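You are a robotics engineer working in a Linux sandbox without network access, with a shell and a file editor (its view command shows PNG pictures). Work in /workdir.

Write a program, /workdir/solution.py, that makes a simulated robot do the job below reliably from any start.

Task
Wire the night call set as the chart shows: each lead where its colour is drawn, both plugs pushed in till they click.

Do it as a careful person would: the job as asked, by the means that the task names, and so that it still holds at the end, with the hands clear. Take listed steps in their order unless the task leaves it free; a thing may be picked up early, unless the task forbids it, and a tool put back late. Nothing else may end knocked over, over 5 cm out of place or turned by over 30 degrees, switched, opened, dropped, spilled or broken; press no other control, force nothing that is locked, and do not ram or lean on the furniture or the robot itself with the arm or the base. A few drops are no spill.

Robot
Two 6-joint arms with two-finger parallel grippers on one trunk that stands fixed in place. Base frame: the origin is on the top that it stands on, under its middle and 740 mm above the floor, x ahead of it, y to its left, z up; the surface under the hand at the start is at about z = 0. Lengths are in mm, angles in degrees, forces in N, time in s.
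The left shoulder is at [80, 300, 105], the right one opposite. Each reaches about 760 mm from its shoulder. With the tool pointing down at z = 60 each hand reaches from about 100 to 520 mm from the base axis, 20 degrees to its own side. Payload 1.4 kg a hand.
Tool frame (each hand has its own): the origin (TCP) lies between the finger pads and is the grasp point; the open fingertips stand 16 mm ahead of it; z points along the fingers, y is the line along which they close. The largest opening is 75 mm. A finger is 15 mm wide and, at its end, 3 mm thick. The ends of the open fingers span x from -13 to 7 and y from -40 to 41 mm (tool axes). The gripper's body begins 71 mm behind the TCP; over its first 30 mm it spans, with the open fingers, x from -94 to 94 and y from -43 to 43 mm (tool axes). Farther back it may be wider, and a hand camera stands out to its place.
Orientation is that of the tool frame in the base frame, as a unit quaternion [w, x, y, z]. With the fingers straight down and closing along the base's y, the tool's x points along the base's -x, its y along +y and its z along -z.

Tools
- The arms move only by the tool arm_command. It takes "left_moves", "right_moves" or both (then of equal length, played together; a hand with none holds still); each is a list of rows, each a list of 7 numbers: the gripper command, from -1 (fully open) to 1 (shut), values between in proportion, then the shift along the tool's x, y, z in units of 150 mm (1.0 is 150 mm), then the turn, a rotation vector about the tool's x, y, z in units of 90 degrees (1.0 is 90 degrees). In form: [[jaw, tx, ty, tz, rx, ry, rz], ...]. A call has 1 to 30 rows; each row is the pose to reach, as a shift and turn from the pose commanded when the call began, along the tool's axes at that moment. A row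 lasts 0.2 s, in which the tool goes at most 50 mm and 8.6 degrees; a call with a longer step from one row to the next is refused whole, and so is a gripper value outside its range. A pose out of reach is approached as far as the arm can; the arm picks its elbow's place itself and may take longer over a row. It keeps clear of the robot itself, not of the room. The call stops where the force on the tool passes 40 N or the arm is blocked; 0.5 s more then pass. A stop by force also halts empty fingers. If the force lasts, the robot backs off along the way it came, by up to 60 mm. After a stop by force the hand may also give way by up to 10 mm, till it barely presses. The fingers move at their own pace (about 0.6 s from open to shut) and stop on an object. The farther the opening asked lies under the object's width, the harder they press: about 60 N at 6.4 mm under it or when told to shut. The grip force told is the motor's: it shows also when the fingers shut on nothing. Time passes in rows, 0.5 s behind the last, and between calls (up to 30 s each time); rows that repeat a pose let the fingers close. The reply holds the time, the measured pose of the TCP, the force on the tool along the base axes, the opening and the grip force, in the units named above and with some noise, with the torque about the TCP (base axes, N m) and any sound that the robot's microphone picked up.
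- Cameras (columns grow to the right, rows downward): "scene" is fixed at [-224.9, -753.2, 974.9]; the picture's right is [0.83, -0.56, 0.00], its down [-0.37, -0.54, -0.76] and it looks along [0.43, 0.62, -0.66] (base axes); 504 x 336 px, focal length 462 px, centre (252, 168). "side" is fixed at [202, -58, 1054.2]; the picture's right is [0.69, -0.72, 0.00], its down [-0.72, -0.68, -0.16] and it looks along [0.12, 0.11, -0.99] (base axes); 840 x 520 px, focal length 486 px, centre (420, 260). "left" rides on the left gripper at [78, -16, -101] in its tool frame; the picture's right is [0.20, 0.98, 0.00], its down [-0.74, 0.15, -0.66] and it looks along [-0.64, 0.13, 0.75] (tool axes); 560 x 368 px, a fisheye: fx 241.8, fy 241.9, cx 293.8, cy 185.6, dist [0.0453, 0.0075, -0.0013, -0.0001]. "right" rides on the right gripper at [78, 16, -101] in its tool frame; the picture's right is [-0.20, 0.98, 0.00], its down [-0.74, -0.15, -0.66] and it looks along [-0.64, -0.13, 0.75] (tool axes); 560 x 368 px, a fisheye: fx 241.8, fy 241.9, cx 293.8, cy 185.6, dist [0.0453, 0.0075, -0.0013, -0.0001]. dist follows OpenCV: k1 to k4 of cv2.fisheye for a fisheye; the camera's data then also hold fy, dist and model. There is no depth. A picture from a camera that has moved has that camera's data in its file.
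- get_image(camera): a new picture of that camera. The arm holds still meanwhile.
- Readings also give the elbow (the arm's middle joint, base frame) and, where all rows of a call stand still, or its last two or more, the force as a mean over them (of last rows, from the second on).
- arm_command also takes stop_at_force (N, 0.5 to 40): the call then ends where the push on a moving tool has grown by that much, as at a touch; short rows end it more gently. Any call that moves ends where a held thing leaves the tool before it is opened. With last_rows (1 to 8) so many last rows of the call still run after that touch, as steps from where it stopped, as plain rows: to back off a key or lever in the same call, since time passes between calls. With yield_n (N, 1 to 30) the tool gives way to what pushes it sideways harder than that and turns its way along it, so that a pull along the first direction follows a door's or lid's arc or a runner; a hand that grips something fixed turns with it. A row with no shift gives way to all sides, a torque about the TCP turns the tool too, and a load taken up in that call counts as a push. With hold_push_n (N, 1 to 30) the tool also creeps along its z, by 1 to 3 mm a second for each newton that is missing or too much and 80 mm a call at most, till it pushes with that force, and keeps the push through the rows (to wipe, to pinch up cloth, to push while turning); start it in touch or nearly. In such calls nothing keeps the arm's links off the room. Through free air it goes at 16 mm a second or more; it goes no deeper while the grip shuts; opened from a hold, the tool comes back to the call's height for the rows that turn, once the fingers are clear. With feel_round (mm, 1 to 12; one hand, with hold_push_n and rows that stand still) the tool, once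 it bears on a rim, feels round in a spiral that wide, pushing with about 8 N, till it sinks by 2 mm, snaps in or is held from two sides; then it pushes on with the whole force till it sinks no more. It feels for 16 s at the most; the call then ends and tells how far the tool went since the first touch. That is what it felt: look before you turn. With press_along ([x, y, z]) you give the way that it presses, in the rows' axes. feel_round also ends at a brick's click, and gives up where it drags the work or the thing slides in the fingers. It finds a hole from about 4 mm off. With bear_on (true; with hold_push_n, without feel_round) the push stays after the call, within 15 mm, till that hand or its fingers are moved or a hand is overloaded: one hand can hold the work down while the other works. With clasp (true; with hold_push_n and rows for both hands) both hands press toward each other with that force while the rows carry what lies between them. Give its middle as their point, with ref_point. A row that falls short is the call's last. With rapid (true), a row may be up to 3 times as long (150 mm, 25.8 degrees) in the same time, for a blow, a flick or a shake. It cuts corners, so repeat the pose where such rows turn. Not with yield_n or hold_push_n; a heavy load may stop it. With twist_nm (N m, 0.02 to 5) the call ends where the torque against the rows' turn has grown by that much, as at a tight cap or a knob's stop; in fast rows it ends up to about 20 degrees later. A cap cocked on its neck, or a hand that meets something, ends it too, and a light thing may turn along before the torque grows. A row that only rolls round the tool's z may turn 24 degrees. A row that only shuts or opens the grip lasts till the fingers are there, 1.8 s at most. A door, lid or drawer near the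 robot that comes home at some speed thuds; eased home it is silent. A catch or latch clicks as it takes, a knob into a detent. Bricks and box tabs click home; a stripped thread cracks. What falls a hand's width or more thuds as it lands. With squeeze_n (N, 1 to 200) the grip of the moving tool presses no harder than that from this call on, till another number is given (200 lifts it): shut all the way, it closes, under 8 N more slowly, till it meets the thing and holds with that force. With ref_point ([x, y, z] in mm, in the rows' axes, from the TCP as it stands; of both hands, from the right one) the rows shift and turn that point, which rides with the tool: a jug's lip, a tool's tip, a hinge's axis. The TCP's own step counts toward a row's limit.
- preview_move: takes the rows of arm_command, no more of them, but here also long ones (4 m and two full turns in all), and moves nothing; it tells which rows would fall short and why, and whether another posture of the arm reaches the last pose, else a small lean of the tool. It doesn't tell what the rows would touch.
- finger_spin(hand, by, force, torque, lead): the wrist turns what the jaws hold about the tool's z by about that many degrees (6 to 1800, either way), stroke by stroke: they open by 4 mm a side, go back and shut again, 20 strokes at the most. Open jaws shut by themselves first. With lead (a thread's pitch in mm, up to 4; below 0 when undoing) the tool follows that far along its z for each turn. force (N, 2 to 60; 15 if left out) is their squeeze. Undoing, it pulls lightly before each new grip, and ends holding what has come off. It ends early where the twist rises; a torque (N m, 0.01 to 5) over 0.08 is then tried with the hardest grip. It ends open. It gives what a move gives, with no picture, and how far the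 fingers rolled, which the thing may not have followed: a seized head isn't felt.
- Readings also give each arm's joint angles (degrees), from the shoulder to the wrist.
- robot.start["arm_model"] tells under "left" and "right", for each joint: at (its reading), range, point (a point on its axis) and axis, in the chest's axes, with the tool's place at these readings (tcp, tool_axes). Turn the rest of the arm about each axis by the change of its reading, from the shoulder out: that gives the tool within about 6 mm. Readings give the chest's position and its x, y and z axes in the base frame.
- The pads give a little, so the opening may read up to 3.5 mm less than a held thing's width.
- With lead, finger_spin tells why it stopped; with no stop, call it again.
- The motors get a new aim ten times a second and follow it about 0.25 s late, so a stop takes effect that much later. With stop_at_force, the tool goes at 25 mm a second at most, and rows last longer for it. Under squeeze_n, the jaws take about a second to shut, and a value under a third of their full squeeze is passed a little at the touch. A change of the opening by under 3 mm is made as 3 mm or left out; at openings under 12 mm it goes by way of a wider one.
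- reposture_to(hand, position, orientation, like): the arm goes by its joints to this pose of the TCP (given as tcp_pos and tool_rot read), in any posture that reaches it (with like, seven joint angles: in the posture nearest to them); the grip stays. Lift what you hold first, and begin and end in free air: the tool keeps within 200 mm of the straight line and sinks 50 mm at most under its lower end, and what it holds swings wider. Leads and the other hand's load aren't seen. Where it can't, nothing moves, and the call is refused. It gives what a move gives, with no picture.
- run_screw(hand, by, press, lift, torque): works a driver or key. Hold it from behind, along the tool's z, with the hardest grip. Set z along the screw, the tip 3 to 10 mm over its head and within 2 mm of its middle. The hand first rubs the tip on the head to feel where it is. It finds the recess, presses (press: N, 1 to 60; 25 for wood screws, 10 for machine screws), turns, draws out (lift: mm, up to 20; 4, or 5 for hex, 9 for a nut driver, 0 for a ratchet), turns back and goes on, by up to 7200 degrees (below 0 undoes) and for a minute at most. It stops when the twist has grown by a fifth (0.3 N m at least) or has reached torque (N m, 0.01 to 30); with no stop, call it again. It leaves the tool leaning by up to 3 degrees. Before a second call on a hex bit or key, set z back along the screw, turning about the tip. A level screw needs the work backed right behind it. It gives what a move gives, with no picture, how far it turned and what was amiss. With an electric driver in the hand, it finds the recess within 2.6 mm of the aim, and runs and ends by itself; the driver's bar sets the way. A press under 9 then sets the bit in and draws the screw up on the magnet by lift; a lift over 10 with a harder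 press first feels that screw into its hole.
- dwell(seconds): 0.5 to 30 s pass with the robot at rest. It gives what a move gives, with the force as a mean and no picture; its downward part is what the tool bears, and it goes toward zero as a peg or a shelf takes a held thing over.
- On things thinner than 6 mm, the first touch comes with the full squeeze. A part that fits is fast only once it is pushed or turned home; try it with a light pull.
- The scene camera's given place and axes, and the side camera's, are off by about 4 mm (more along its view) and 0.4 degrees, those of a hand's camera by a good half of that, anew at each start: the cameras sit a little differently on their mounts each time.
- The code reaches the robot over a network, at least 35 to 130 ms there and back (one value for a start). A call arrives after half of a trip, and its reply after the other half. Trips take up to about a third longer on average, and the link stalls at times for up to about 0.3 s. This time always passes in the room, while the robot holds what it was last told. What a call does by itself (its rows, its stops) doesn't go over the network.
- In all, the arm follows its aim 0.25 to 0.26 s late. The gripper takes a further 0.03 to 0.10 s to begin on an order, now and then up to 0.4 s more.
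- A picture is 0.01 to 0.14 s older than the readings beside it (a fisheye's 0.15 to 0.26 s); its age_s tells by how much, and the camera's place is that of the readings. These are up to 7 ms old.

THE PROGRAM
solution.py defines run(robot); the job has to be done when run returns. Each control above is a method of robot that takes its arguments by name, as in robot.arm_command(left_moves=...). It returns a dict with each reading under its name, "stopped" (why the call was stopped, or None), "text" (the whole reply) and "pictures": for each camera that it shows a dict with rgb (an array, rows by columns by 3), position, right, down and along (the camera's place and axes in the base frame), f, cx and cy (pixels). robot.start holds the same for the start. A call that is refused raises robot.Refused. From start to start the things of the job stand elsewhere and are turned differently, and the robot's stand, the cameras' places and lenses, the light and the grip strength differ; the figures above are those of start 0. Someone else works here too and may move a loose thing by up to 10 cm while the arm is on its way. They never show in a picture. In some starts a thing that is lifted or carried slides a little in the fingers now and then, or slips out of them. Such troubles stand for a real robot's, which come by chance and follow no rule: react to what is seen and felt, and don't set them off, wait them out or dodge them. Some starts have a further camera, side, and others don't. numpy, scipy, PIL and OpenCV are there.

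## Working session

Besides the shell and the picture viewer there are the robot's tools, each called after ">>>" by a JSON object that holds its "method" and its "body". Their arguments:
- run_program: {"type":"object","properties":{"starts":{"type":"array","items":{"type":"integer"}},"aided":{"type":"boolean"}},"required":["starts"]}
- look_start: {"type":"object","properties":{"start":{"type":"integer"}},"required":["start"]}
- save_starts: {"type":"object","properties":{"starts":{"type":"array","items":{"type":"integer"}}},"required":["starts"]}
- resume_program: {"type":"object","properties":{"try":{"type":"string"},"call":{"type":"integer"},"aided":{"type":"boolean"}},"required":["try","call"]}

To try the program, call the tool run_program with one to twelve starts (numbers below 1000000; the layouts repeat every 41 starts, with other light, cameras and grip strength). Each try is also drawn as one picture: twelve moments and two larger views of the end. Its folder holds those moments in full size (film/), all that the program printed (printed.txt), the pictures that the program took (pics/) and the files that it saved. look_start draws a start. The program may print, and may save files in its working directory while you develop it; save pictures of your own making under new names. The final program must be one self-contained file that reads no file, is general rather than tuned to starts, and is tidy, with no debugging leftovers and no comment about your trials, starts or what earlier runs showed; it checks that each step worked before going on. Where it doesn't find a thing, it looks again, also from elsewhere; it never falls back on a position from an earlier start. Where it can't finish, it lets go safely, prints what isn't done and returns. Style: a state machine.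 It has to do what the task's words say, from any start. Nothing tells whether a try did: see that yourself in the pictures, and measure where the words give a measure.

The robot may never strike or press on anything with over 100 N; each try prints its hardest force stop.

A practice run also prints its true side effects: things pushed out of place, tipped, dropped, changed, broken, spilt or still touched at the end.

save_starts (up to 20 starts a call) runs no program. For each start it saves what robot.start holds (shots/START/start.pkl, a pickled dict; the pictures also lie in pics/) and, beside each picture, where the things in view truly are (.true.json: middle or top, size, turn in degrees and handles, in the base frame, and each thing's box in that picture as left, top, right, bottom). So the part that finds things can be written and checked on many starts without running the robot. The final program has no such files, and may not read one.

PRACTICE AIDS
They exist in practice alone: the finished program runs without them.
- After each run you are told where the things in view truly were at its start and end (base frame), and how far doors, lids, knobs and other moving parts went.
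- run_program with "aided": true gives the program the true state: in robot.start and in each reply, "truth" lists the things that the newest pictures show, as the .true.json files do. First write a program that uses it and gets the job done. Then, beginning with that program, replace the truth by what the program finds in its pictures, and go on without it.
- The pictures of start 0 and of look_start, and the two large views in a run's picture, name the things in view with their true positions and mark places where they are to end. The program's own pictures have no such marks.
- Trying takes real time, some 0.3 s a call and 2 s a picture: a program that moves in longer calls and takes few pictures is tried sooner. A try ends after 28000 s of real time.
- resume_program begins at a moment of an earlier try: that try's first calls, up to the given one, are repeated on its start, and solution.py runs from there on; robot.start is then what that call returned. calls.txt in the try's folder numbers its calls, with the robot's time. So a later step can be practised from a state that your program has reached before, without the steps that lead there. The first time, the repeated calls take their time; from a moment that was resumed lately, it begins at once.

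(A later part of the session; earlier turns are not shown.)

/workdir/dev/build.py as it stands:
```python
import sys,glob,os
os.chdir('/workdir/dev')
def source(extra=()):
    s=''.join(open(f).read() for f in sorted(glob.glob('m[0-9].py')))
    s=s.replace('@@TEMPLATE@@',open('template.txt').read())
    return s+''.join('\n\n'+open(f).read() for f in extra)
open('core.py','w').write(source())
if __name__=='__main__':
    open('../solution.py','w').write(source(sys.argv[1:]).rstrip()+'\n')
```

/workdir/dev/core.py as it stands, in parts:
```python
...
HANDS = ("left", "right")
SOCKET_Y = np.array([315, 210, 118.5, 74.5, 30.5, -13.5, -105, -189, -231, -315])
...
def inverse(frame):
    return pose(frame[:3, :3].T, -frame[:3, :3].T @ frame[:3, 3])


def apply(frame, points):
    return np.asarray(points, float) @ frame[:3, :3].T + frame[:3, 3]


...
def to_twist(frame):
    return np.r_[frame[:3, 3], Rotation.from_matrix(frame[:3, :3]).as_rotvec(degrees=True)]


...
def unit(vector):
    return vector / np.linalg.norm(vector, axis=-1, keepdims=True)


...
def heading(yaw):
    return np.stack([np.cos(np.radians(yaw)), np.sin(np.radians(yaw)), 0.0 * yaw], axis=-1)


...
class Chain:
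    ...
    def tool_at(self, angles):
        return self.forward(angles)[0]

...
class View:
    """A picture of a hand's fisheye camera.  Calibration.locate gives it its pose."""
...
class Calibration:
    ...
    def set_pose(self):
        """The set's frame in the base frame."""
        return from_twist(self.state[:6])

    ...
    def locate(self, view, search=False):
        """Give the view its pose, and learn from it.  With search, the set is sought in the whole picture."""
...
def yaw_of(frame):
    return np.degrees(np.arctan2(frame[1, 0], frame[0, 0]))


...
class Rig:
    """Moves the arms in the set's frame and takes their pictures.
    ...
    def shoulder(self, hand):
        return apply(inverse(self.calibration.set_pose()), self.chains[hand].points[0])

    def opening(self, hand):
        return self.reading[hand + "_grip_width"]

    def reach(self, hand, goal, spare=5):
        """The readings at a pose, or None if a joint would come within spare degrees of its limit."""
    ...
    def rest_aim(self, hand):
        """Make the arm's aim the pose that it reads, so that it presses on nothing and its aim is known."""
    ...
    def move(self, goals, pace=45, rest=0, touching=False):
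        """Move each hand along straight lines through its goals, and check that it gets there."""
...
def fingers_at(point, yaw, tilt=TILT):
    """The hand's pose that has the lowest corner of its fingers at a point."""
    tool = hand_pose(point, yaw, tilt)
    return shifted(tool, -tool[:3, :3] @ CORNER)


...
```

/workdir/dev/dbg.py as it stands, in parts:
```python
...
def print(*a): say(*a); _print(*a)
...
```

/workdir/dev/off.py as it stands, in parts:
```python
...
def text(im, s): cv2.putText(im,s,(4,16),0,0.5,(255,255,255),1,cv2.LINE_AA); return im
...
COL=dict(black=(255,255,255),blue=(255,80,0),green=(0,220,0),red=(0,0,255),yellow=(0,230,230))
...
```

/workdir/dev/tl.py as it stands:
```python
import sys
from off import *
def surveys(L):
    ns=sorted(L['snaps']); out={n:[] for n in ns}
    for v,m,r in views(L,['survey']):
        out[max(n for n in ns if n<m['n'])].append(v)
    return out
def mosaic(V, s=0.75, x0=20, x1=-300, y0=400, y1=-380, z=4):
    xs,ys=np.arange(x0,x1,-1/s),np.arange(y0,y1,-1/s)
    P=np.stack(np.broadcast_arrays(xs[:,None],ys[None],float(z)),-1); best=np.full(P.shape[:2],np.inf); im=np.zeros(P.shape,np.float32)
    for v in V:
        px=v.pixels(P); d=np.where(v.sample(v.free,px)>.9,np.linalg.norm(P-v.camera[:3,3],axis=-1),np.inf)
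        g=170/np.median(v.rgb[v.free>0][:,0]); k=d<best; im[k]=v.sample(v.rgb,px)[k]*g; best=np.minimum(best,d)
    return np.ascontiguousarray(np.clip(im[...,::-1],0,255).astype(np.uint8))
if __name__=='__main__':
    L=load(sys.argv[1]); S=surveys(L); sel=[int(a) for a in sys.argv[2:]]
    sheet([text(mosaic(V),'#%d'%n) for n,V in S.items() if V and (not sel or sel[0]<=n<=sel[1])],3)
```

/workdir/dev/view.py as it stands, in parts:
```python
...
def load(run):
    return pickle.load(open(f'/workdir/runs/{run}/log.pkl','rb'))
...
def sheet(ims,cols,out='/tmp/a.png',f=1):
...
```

View /tmp/a.png

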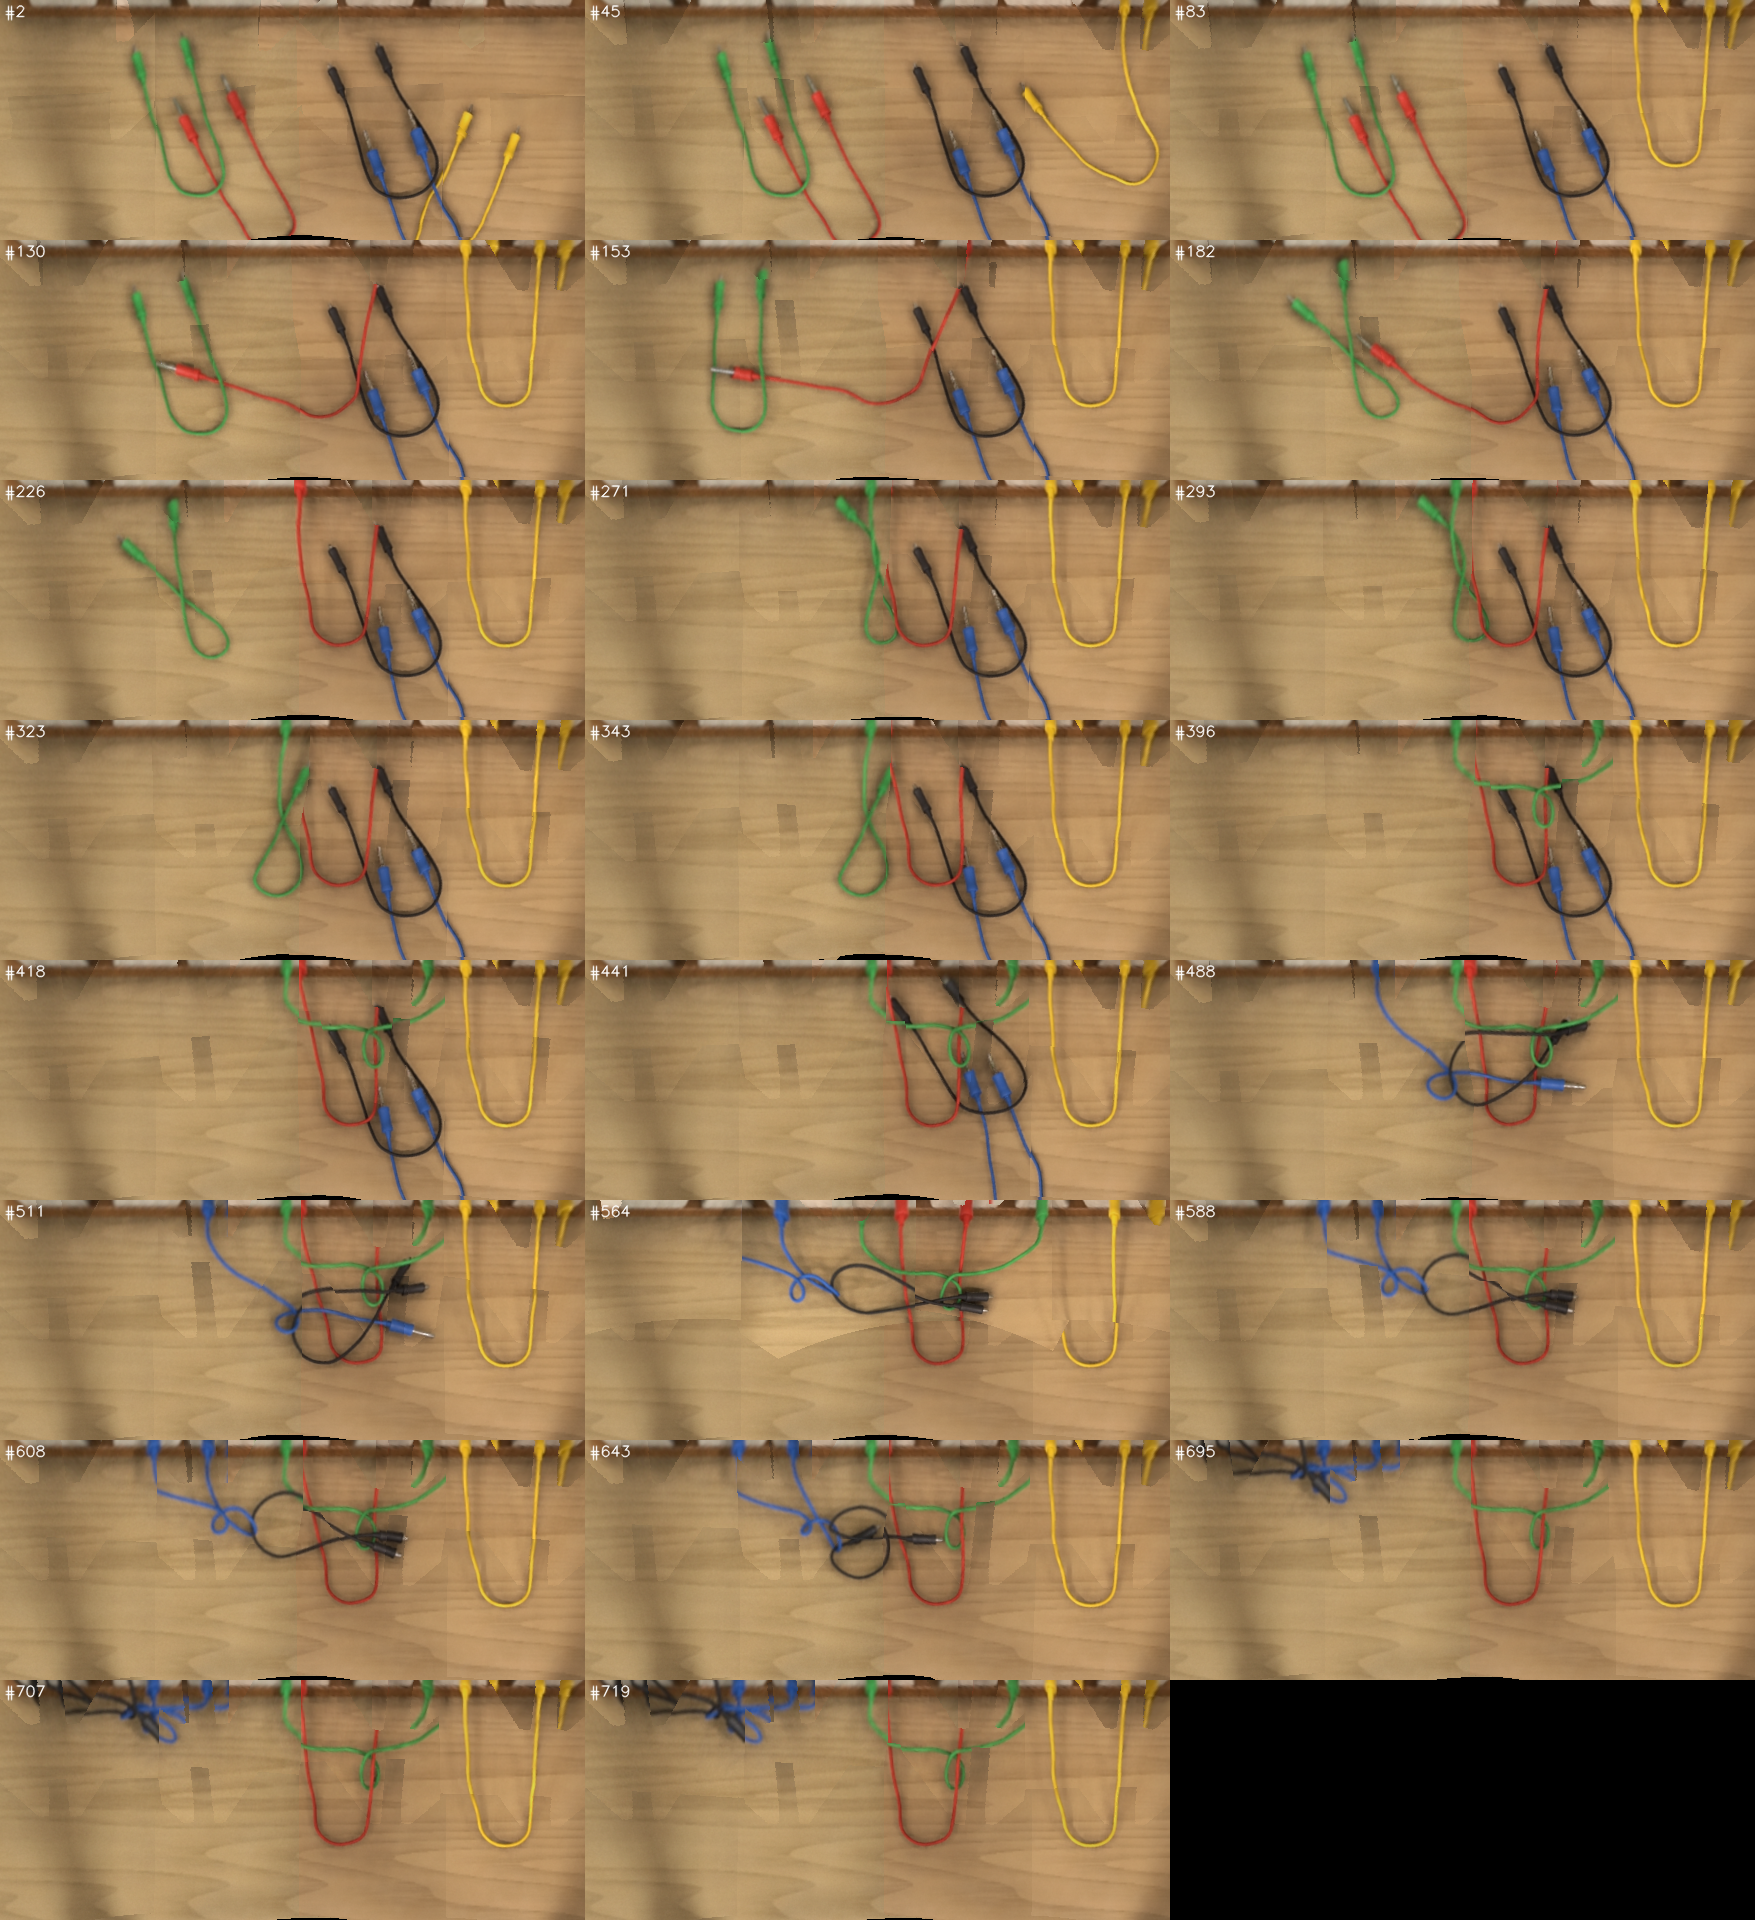

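```bash
cd /workdir/dev; python3 -c "
import json
d=json.load(open('/workdir/shots/3/pics/000_scene.true.json'))
for t in d['things']: print({k:v for k,v in t.items() if k not in ('box',)})
"; ls ../shots
```

```text
{'name': 'black lead', 'centre': [298.0, -19.0, 2.0], 'corners': [[384.0, -64.0, 6.0], [392.0, 4.0, 6.0], [237.0, 12.0, 2.0], [229.0, -38.0, 2.0]], 'top_z': 6.0}
{'name': 'black plug', 'centre': [414.0, 1.0, 6.0], 'size': [12.0, 12.0, 48.0], 'yaw': -97.0, 'tilt': 90, 'foot_top_z': [0.0, 12.0]}
{'name': 'black plug', 'centre': [406.0, -66.0, 6.0], 'size': [12.0, 12.0, 48.0], 'yaw': -97.0, 'tilt': 90, 'foot_top_z': [0.0, 12.0]}
{'name': 'blue lead', 'centre': [274.0, -130.0, 3.0], 'corners': [[356.0, -182.0, 7.0], [369.0, -115.0, 7.0], [215.0, -92.0, 2.0], [202.0, -139.0, 2.0]], 'top_z': 7.0}
{'name': 'blue plug', 'centre': [401.0, -122.0, 8.0], 'size': [15.0, 15.0, 69.0], 'yaw': -101.0, 'tilt': 90, 'foot_top_z': [0.0, 15.0]}
{'name': 'blue plug', 'centre': [388.0, -188.0, 8.0], 'size': [15.0, 15.0, 69.0], 'yaw': -101.0, 'tilt': 90, 'foot_top_z': [0.0, 15.0]}
{'name': 'red lead', 'centre': [259.0, 163.0, 3.0], 'corners': [[317.0, 86.0, 7.0], [354.0, 143.0, 7.0], [212.0, 219.0, 2.0], [187.0, 175.0, 2.0]], 'top_z': 7.0}
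{'name': 'red plug', 'centre': [381.0, 126.0, 8.0], 'size': [15.0, 15.0, 69.0], 'yaw': -122.0, 'tilt': 90, 'foot_top_z': [0.0, 15.0]}
{'name': 'red plug', 'centre': [345.0, 68.0, 8.0], 'size': [15.0, 15.0, 69.0], 'yaw': -122.0, 'tilt': 90, 'foot_top_z': [0.0, 15.0]}
{'name': 'green lead', 'centre': [312.0, 312.0, 2.0], 'corners': [[371.0, 236.0, 6.0], [407.0, 293.0, 6.0], [275.0, 368.0, 2.0], [242.0, 325.0, 2.0]], 'top_z': 6.0}
{'name': 'green plug', 'centre': [428.0, 280.0, 6.0], 'size': [12.0, 12.0, 53.0], 'yaw': -122.0, 'tilt': 90, 'foot_top_z': [0.0, 12.0]}
{'name': 'green plug', 'centre': [392.0, 223.0, 6.0], 'size': [12.0, 12.0, 53.0], 'yaw': -122.0, 'tilt': 90, 'foot_top_z': [0.0, 12.0]}
{'name': 'yellow lead', 'centre': [307.0, -289.0, 2.0], 'corners': [[243.0, -321.0, 2.0], [401.0, -316.0, 6.0], [395.0, -248.0, 6.0], [237.0, -272.0, 2.0]], 'top_z': 6.0}
{'name': 'yellow plug', 'centre': [420.0, -246.0, 6.0], 'size': [12.0, 12.0, 53.0], 'yaw': -85.0, 'tilt': 90, 'foot_top_z': [0.0, 12.0]}
{'name': 'yellow plug', 'centre': [425.0, -314.0, 6.0], 'size': [12.0, 12.0, 53.0], 'yaw': -85.0, 'tilt': 90, 'foot_top_z': [0.0, 12.0]}
0
1
10
11
12
13
14
15
16
17
18
19
2
20
21
22
23
24
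25
26
27
28
29
3
4
5
6
7
8
9
```

```bash
cd /workdir/dev; cat > t35.py <<'E'
from off import *
import pickle,json
out={}
for s in range(30):
    st=pickle.load(open('/workdir/shots/%d/start.pkl'%s,'rb'))
    class R: start=st
    rig=Rig(R)
    for hand in HANDS: rig.calibration.locate(View(st['pictures'][hand],hand,rig.angles[hand],rig.opening(hand)),True)
    S=inverse(rig.calibration.set_pose())
    T=json.load(open('/workdir/shots/%d/pics/000_scene.true.json'%s))['things']
    d={}
    for t in T:
        c,k=t['name'].split()
        if k=='plug': d.setdefault(c,{}).setdefault('plugs',[]).append((*apply(S,t['centre']),t['yaw']+90+yaw_of(S)))
        elif k=='lead': d.setdefault(c,{})['corners']=apply(S,t['corners']); d[c]['top']=t['top_z']
    out[s]=dict(leads=d,sh=[rig.shoulder(h) for h in HANDS])
    print(s,to_twist(rig.calibration.set_pose()),{c:len(v.get('plugs',[])) for c,v in d.items()})
pickle.dump(out,open('layouts.pkl','wb'))
E
python3 t35.py; cat > t36.py <<'E'
from off import *
import pickle
L=pickle.load(open('layouts.pkl','rb')); ims=[]
for s,l in L.items():
    k=.45; im=np.full((int(420*k),int(900*k),3),(110,150,185),np.uint8); px=lambda p:(int((450-p[1])*k),int((10-p[0])*k))
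    C=dict(COL); C['black']=(0,0,0)
    for y,c in zip(SOCKET_Y,('black','blue','blue','black','green','red','red','green','yellow','yellow')): cv2.circle(im,px((0,y)),4,C[c],-1)
    for c,v in l['leads'].items():
        P=np.array(v.get('plugs',[]))
        if len(P)!=2: continue
        h=heading(P[:,3].mean()); back=(P[:,:3].mean(0)-v['corners'])@h; L_=back.max()
        mid=P[:,:3].mean(0)-(L_-30)*h; side=unit(P[0,:3]-P[1,:3])
        arc=[mid+34*side*np.cos(a)-34*h*np.sin(a) for a in np.linspace(0,np.pi,9)]
        cv2.polylines(im,[np.array([px(p) for p in [P[0,:3],*arc,P[1,:3]]])],False,C[c],1,cv2.LINE_AA)
        for p in P: cv2.line(im,px(p[:3]-15*heading(p[3])),px(p[:3]+15*heading(p[3])),C[c],5)
    for p in l['sh']: cv2.circle(im,px(p),5,(255,255,255),-1)
    ims.append(text(im,str(s)))
sheet(ims,4)
E
python3 t36.py
```

```text
0 [477.2   -4.77   0.01   0.01   0.    -0.95] {'black': 2, 'blue': 2, 'red': 2, 'green': 2, 'yellow': 2}
1 [472.49  51.93   0.    -0.    -0.     0.42] {'black': 2, 'blue': 2, 'red': 2, 'green': 2, 'yellow': 2}
2 [477.73  42.97   0.     0.01   0.    -1.71] {'black': 2, 'blue': 2, 'red': 2, 'green': 2, 'yellow': 2}
3 [483.16 -48.53   0.03  -0.     0.01   1.32] {'black': 2, 'blue': 2, 'red': 2, 'green': 2, 'yellow': 2}
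4 [421.57 -48.26  -0.01  -0.    -0.     0.7 ] {'black': 2, 'blue': 2, 'red': 2, 'green': 2, 'yellow': 2}
5 [465.2   50.1   -0.02   0.    -0.01  -0.15] {'black': 2, 'blue': 2, 'red': 2, 'green': 2, 'yellow': 2}
6 [486.56 149.98   0.03  -0.     0.01  -1.12] {'black': 2, 'blue': 2, 'red': 2, 'green': 2, 'yellow': 2}
7 [477.01  52.51   0.01  -0.     0.     1.2 ] {'black': 2, 'blue': 2, 'red': 2, 'green': 2, 'yellow': 2}
8 [403.31 101.56  -0.01  -0.    -0.    -3.38] {'black': 2, 'blue': 2, 'red': 2, 'green': 2, 'yellow': 2}
9 [470.82  98.19  -0.    -0.    -0.    -0.32] {'black': 2, 'blue': 2, 'red': 2, 'green': 2, 'yellow': 2}
10 [423.47  54.84  -0.01  -0.01  -0.     0.55] {'black': 2, 'blue': 2, 'red': 2, 'green': 2, 'yellow': 2}
11 [474.51  47.5   -0.01   0.    -0.    -0.29] {'black': 2, 'blue': 2, 'red': 2, 'green': 2, 'yellow': 2}
12 [462.01  52.33  -0.02  -0.    -0.01   1.54] {'black': 2, 'blue': 2, 'red': 2, 'green': 2, 'yellow': 2}
13 [465.21 102.9   -0.01  -0.    -0.     0.16] {'black': 2, 'blue': 2, 'red': 2, 'green': 2, 'yellow': 2}
14 [470.69  95.63  -0.     0.    -0.    -0.92] {'black': 2, 'blue': 2, 'red': 2, 'green': 2, 'yellow': 2}
15 [468.58  49.3   -0.     0.    -0.    -0.25] {'black': 2, 'blue': 2, 'red': 2, 'green': 2, 'yellow': 2}
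16 [469.83  55.01  -0.01  -0.01  -0.     0.02] {'black': 2, 'blue': 2, 'red': 2, 'green': 2, 'yellow': 2}
17 [470.15   4.11  -0.01  -0.    -0.     0.73] {'black': 2, 'blue': 2, 'red': 2, 'green': 2, 'yellow': 2}
18 [484.5   58.23   0.04  -0.01   0.01   1.42] {'black': 2, 'blue': 2, 'red': 2, 'green': 2, 'yellow': 2}
19 [475.22  56.92  -0.    -0.01   0.     0.94] {'black': 2, 'blue': 2, 'red': 2, 'green': 2, 'yellow': 2}
20 [466.13  54.16  -0.02  -0.    -0.01   0.07] {'black': 2, 'blue': 2, 'red': 2, 'green': 2, 'yellow': 2}
21 [478.94 142.01   0.     0.01   0.    -1.29] {'black': 2, 'blue': 2, 'red': 2, 'green': 2, 'yellow': 2}
22 [468.43  42.    -0.01   0.01  -0.01  -2.48] {'black': 2, 'blue': 2, 'red': 2, 'green': 2, 'yellow': 2}
23 [474.04  55.72   0.    -0.01   0.     0.97] {'black': 2, 'blue': 2, 'red': 2, 'green': 2, 'yellow': 2}
24 [470.81   0.64  -0.01  -0.    -0.     0.51] {'black': 2, 'blue': 2, 'red': 2, 'green': 2, 'yellow': 2}
25 [480.68  44.01   0.01   0.01   0.    -2.33] {'black': 2, 'blue': 2, 'red': 2, 'green': 2, 'yellow': 2}
26 [465.24   0.45  -0.01  -0.    -0.01  -0.16] {'black': 2, 'blue': 2, 'red': 2, 'green': 2, 'yellow': 2}
27 [415.19 100.39   0.01   0.     0.    -3.07] {'black': 2, 'blue': 2, 'red': 2, 'green': 2, 'yellow': 2}
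28 [482.98  47.43   0.02   0.     0.01  -1.3 ] {'black': 2, 'blue': 2, 'red': 2, 'green': 2, 'yellow': 2}
29 [462.51  51.59  -0.02  -0.    -0.01  -0.09] {'black': 2, 'blue': 2, 'red': 2, 'green': 2, 'yellow': 2}
```

View /tmp/a.png

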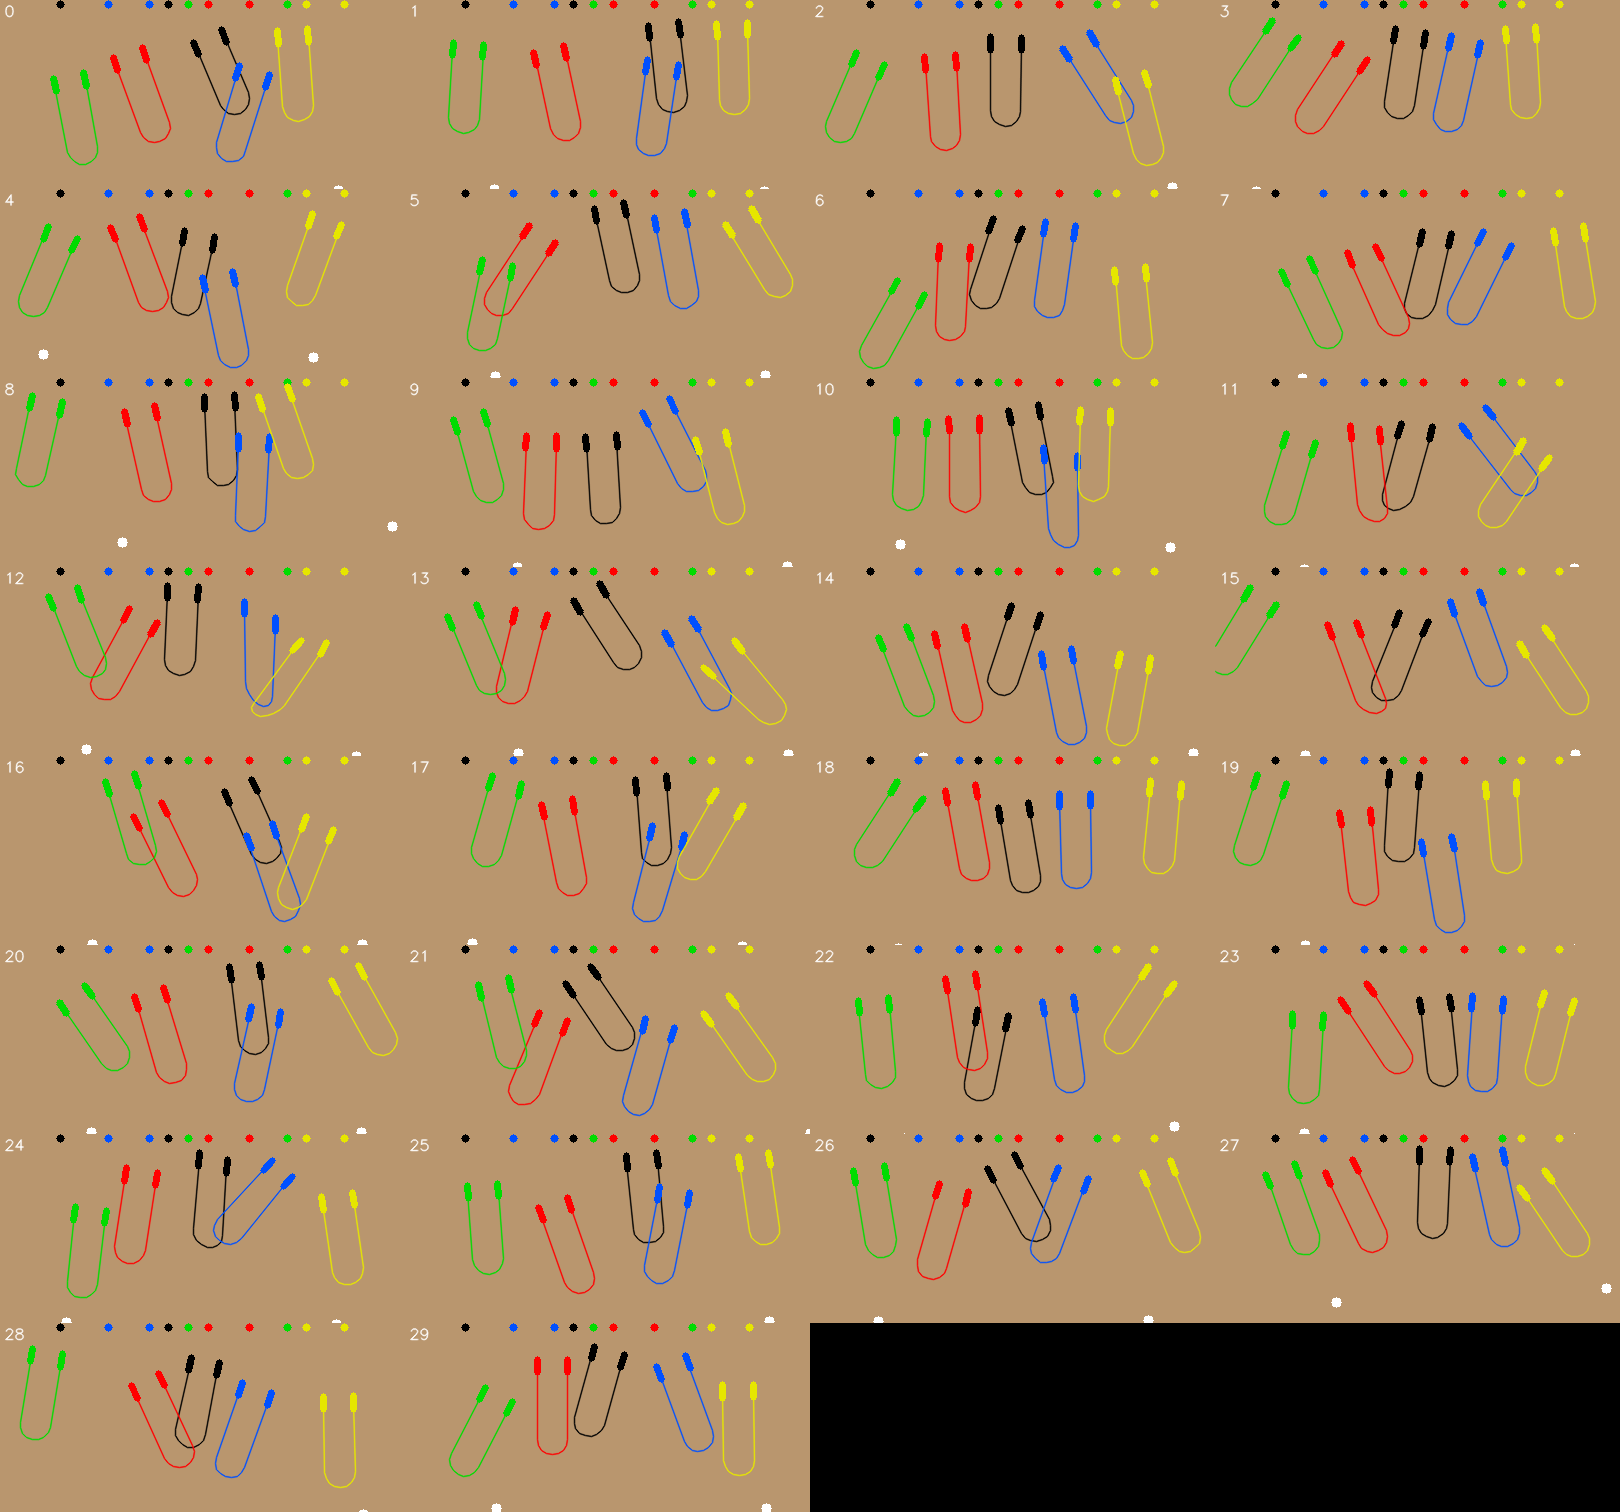

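```bash
cd /workdir/dev; python3 tl.py 017_start16; cp /tmp/a.png /tmp/b.png; python3 tl.py 017_start17; ls ../shots/10/pics
```

```text
000_left.json
000_left.png
000_left.true.json
000_right.json
000_right.png
000_right.true.json
000_scene.json
000_scene.png
000_scene.true.json
000_side.json
000_side.png
000_side.true.json
```

View /tmp/b.png

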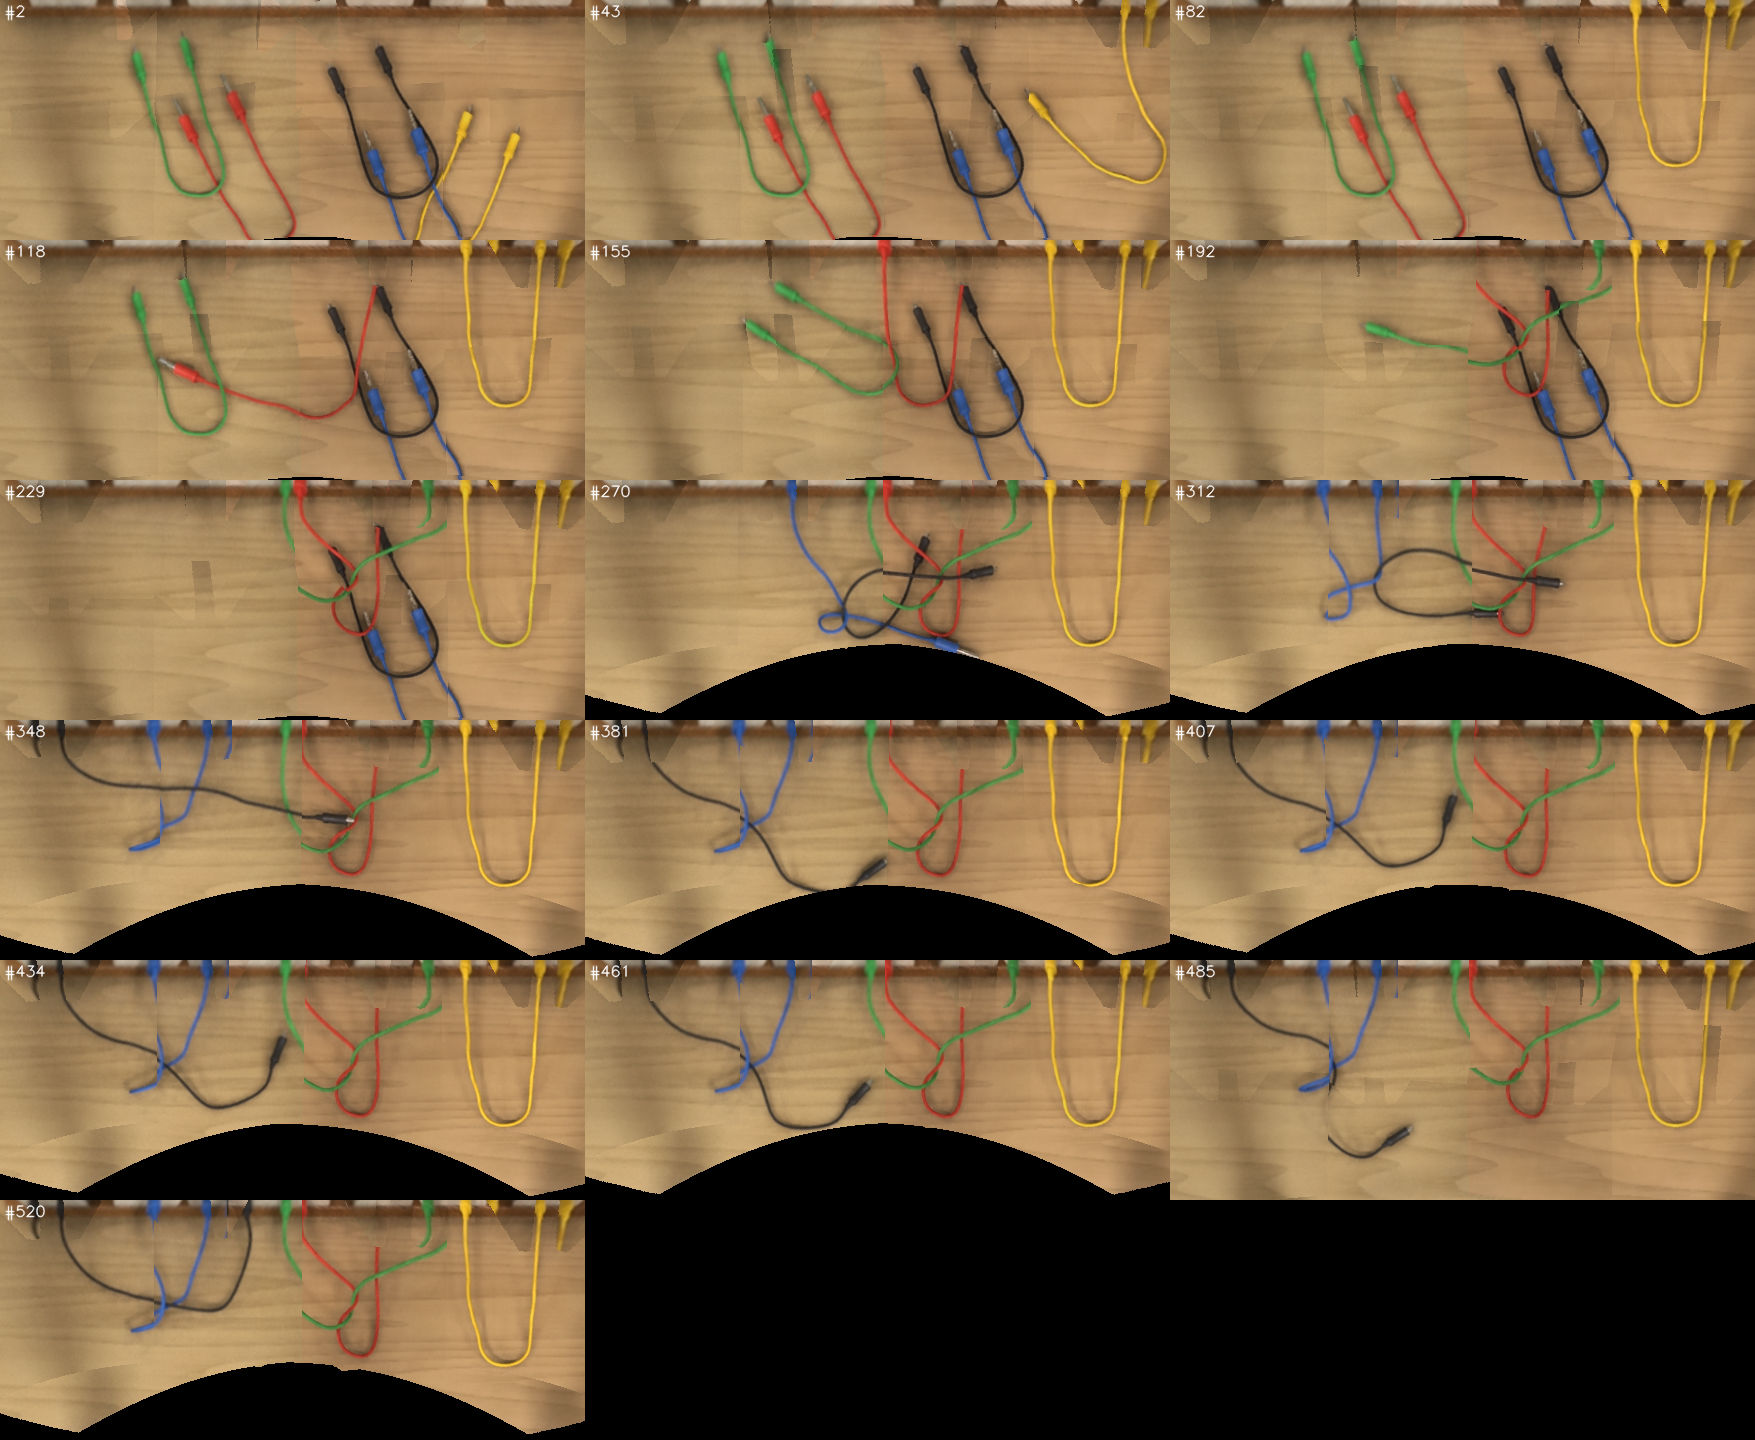

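View /tmp/a.png

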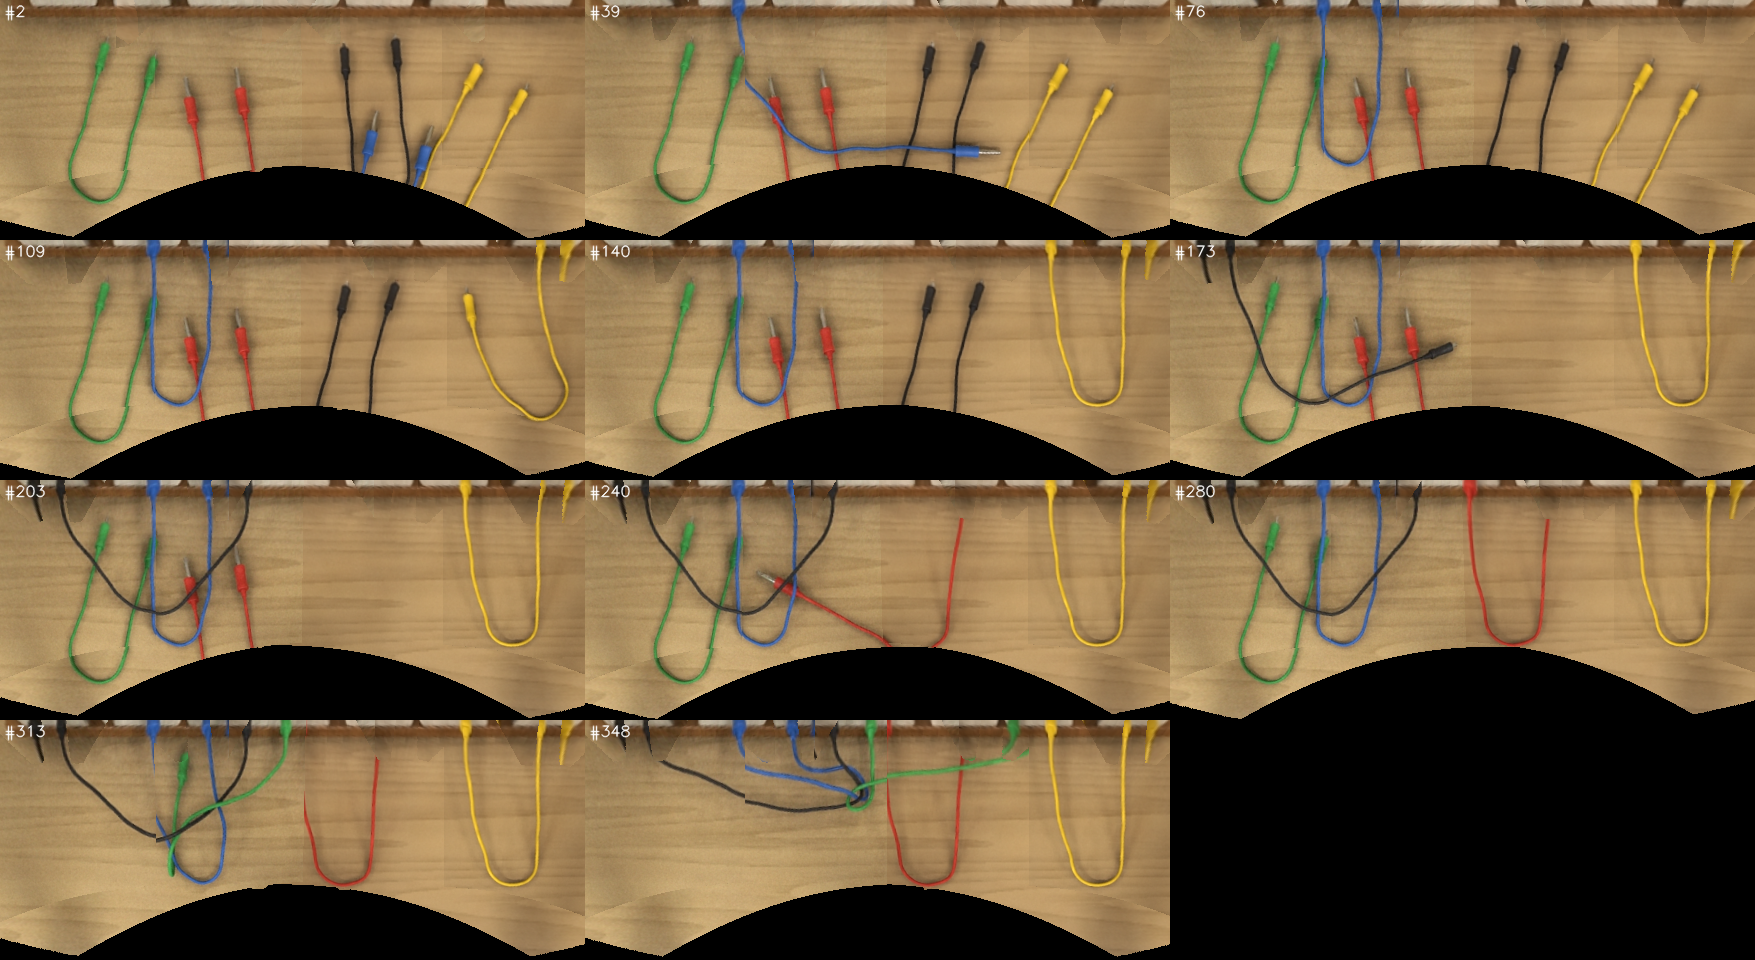

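View /workdir/shots/0/pics/000_side.png

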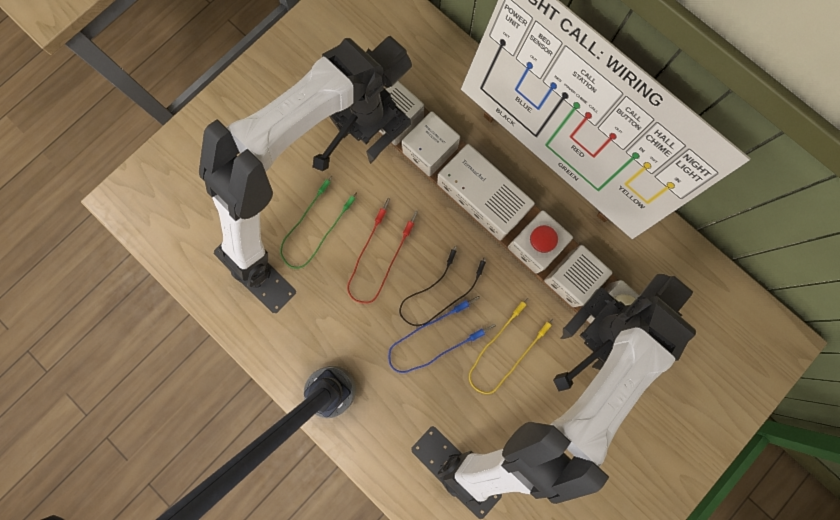

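```bash
cd /workdir/dev; cat > t37.py <<'E'
from off import *
import pickle
st=pickle.load(open('/workdir/shots/0/start.pkl','rb'))
class R: start=st
rig=Rig(R); rig.calibration.state[:6]=[475,0,0,0,0,0]
print(rig.chains['left'].limits, rig.shoulder('left')); print(rig.chains['left'].points)
sh=rig.shoulder('left')
for yaw,z in ((0,0),(0,130),(0,260),(0,380),(-90,0),(-90,260)):
    print('yaw',yaw,'z',z)
    print('      '+' '.join('%4d'%y for y in range(160,-561,-40)))
    for x in range(320,-1,-40):
        row=[]
        for y in range(160,-561,-40):
            ok=[t for t in (34,24,14,4,-6,-16,44,54) if rig.reach('left',fingers_at([sh[0]+x,sh[1]+y,z],yaw,t),6) is not None]
            row.append('%4s'%(ok[0] if ok else '.'))
        print('%5d '%x+' '.join(row))
E
python3 t37.py
```

```text
[[-148.  173.]
 [ -88.  118.]
 [   2.  175.]
 [ -88.   88.]
 [   2.  178.]
 [-118.  118.]] [-415.   300.    64.1]
[[ 60.  300.   64.1]
 [ 80.  299.8 105. ]
 [190.8 298.7 344.6]
 [442.5 296.3 361.2]
 [481.3 296.  286.8]
 [441.4 296.1 251.9]]
yaw 0 z 0
       160  120   80   40    0  -40  -80 -120 -160 -200 -240 -280 -320 -360 -400 -440 -480 -520 -560
  320   34   34   34   34   34   34   34   34   34   34   34   34   34   34   34   34   44    .    .
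  280   34   34   34   34   34   34   34   34   34   34   34   34   34   34   34   34   34   54    .
  240   34   34   34   34   34   34   34   34   34   34   34   34   34   34   34   34   34   54    .
  200   34   34   34   34   34   34   34   34   34   34   34   34   34   34   34   34   34   44    .
  160   34   34   34   34   34   34   34   34   34   34   34   34   34   34   34   34   34   44    .
  120   34   34   34   34   34   34   34   34   34   34   34   34   34   34   34   34   34    .    .
   80   34   34   34   34   24   34   34   34   34   34   34   34   34   34   34   34   34    .    .
   40   34   34   34   24   14   24   34   34   34   34   34   34   34   34   34   34   34    .    .
    0   24   24   24   14    4   14   24   24   24   34   34   34   34   34   34   34   34    .    .
yaw 0 z 130
       160  120   80   40    0  -40  -80 -120 -160 -200 -240 -280 -320 -360 -400 -440 -480 -520 -560
  320   34   34   34   34   34   34   34   34   34   34   34   34   34   34   34   44    .    .    .
  280   34   34   34   34   34   34   34   34   34   34   34   34   34   34   34   44   54    .    .
  240   34   34   34   34   34   34   34   34   34   34   34   34   34   34   34   44   54    .    .
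  200   34   34   34   34   34   34   34   34   34   34   34   34   34   34   34   44    .    .    .
  160   34   34   34   34   34   34   34   34   34   34   34   34   34   34   34   44    .    .    .
  120   34   34   34   34   34   34   34   34   34   34   34   34   34   34   34    .    .    .    .
   80   34   24    .    .   34    .    .   24   34   34   34   34   34   34    .    .    .    .    .
   40    .    .    .    .    .    .    .    .    .   14   24   24   24    .    .    .    .    .    .
    0    .    .    .    .    .    .    .    .    .    .   14   14    4    .    .    .    .    .    .
yaw 0 z 260
       160  120   80   40    0  -40  -80 -120 -160 -200 -240 -280 -320 -360 -400 -440 -480 -520 -560
  320   34   34   34   34   34   34   34   34   34   44   44   44   54   54    .    .    .    .    .
  280   34   34   34   34   34   34   34   34   34   44   44   44   54   54    .    .    .    .    .
  240   44   34   34   34   34   34   34   34   44   44   44   54   54    .    .    .    .    .    .
  200   44   44   44   34   34   34   44   44   44   44   54   54    .    .    .    .    .    .    .
  160    .    .    .   44   44   44    .    .    .    .    .    .    .    .    .    .    .    .    .
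  120    .    .    .    .   54    .    .    .    .    .    .    .    .    .    .    .    .    .    .
   80    .    .    .    .    .    .    .    .    .    .    .    .    .    .    .    .    .    .    .
   40    .    .    .    .    .    .    .    .    .    .    .    .    .    .    .    .    .    .    .
    0    .    .    .    .    .    .    .    .    .    .    .    .    .    .    .    .    .    .    .
yaw 0 z 380
       160  120   80   40    0  -40  -80 -120 -160 -200 -240 -280 -320 -360 -400 -440 -480 -520 -560
  320    .   54   54   54   54   54   54   54    .    .    .    .    .    .    .    .    .    .    .
  280    .    .   54   54   54   54   54    .    .    .    .    .    .    .    .    .    .    .    .
  240    .    .    .    .   54    .    .    .    .    .    .    .    .    .    .    .    .    .    .
  200    .    .    .    .    .    .    .    .    .    .    .    .    .    .    .    .    .    .    .
  160    .    .    .    .    .    .    .    .    .    .    .    .    .    .    .    .    .    .    .
  120    .    .    .    .    .    .    .    .    .    .    .    .    .    .    .    .    .    .    .
   80    .    .    .    .    .    .    .    .    .    .    .    .    .    .    .    .    .    .    .
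   40    .    .    .    .    .    .    .    .    .    .    .    .    .    .    .    .    .    .    .
    0    .    .    .    .    .    .    .    .    .    .    .    .    .    .    .    .    .    .    .
yaw -90 z 0
       160  120   80   40    0  -40  -80 -120 -160 -200 -240 -280 -320 -360 -400 -440 -480 -520 -560
  320    4   14   24   34   34   34   34   34   34   34   34   34   34   34   34   34   34   44   44
  280   -6    4   14   24   34   34   34   34   34   34   34   34   34   34   34   34   34   34   44
  240   -6    4   14   24   34   34   34   34   34   34   34   34   34   34   34   34   34   34   34
  200  -16   -6   14   24   34   34   34   34   34   34   34   34   34   34   34   34   34   34   34
  160  -16   -6    4   14   24   34   34   34   34   34   34   34   34   34   34   34   34   34   34
  120    .  -16    4   14   24   34   34   34   34   34   34   34   34   34   34   34   34   34   34
   80    .  -16   -6    4   24   34   34   34   34   34   34   34   34   34   34   34   34   34   34
   40    .    .   -6   -6   14   24   34   34   34   34   34   34   34   34   34   34   34   34   34
    0    .    .    .    .    4   14   24   34   34   34   34   34   34   34   34   34   34   34   34
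yaw -90 z 260
       160  120   80   40    0  -40  -80 -120 -160 -200 -240 -280 -320 -360 -400 -440 -480 -520 -560
  320    .    .    .    .    .    .    .    .    .    .   54   54   54   54   54    .    .    .    .
  280    .    .    .    .    .    .    .    .    .   54   54   44   44   44   54   54    .    .    .
  240    .    .    .    .    .    .    .    .    .   54   44   44   44   44   44   54   54    .    .
  200    .    .    .    .    .    .    .    .    .   44   44   44   44   44   44   44   54   54    .
  160    .    .    .    .    .    .    .    .    .   44   44   34   34   34   44   44   44   54    .
  120    .    .    .    .    .    .    .    .    .   44   34   34   34   34   34   44   44   54   54
   80    .    .    .    .    .    .    .    .    .   44   34   34   34   34   34   44   44   54   54
   40    .    .    .    .    .    .    .    .   44   34   34   34   34   34   34   44   44   54   54
    0    .    .    .    .    .    .    .   54   44   34   34   34   34   34   34   44   44   54   54
```

```bash
cd /workdir/dev; cat > e10.py <<'E'
def run(robot):
    rig=Rig(robot); rig.calibration.state[:6]=[475,0,0,0,0,0]
    for hand in HANDS: rig.rest_aim(hand)
    sh=rig.shoulder('left'); texts={}
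    rig.jaw['left']=25.0
    rig.move({'left':[fingers_at([sh[0]+260,sh[1]-60,100],0,34)]})
    origin=inverse(rig.chains['left'].tool_at(rig.aim['left']))
    for yaw,z in ((0,12),(0,100),(35,12),(-35,12)):
      for tilt in (34,18,2):
        print('yaw',yaw,'z',z,'tilt',tilt)
        for x in (170,140,110,80,50):
            row=[]
            for y in (120,60,0,-60,-120,-180,-240):
                g=rig.calibration.set_pose()@fingers_at([sh[0]+x,sh[1]+y,z],yaw,tilt)
                step=to_twist(origin@g)/[150,150,150,90,90,90]
                try: t=robot.preview_move(left_moves=[[0.3,*map(float,step)]])['text']
                except robot.Refused as r: t='refused '+str(r)
                import re
                key=re.sub(r'[-\d.]+','#',t); texts.setdefault(key,(len(texts),t)); row.append('%2d%s'%(texts[key][0],' ' if rig.reach('left',fingers_at([sh[0]+x,sh[1]+y,z],yaw,tilt),4) is not None else '*'))
            print('  %3d '%x+' '.join(row))
    for k,(i,t) in texts.items(): print(i,repr(t))
E
python3 build.py e10.py
```

```text
(no output)
```

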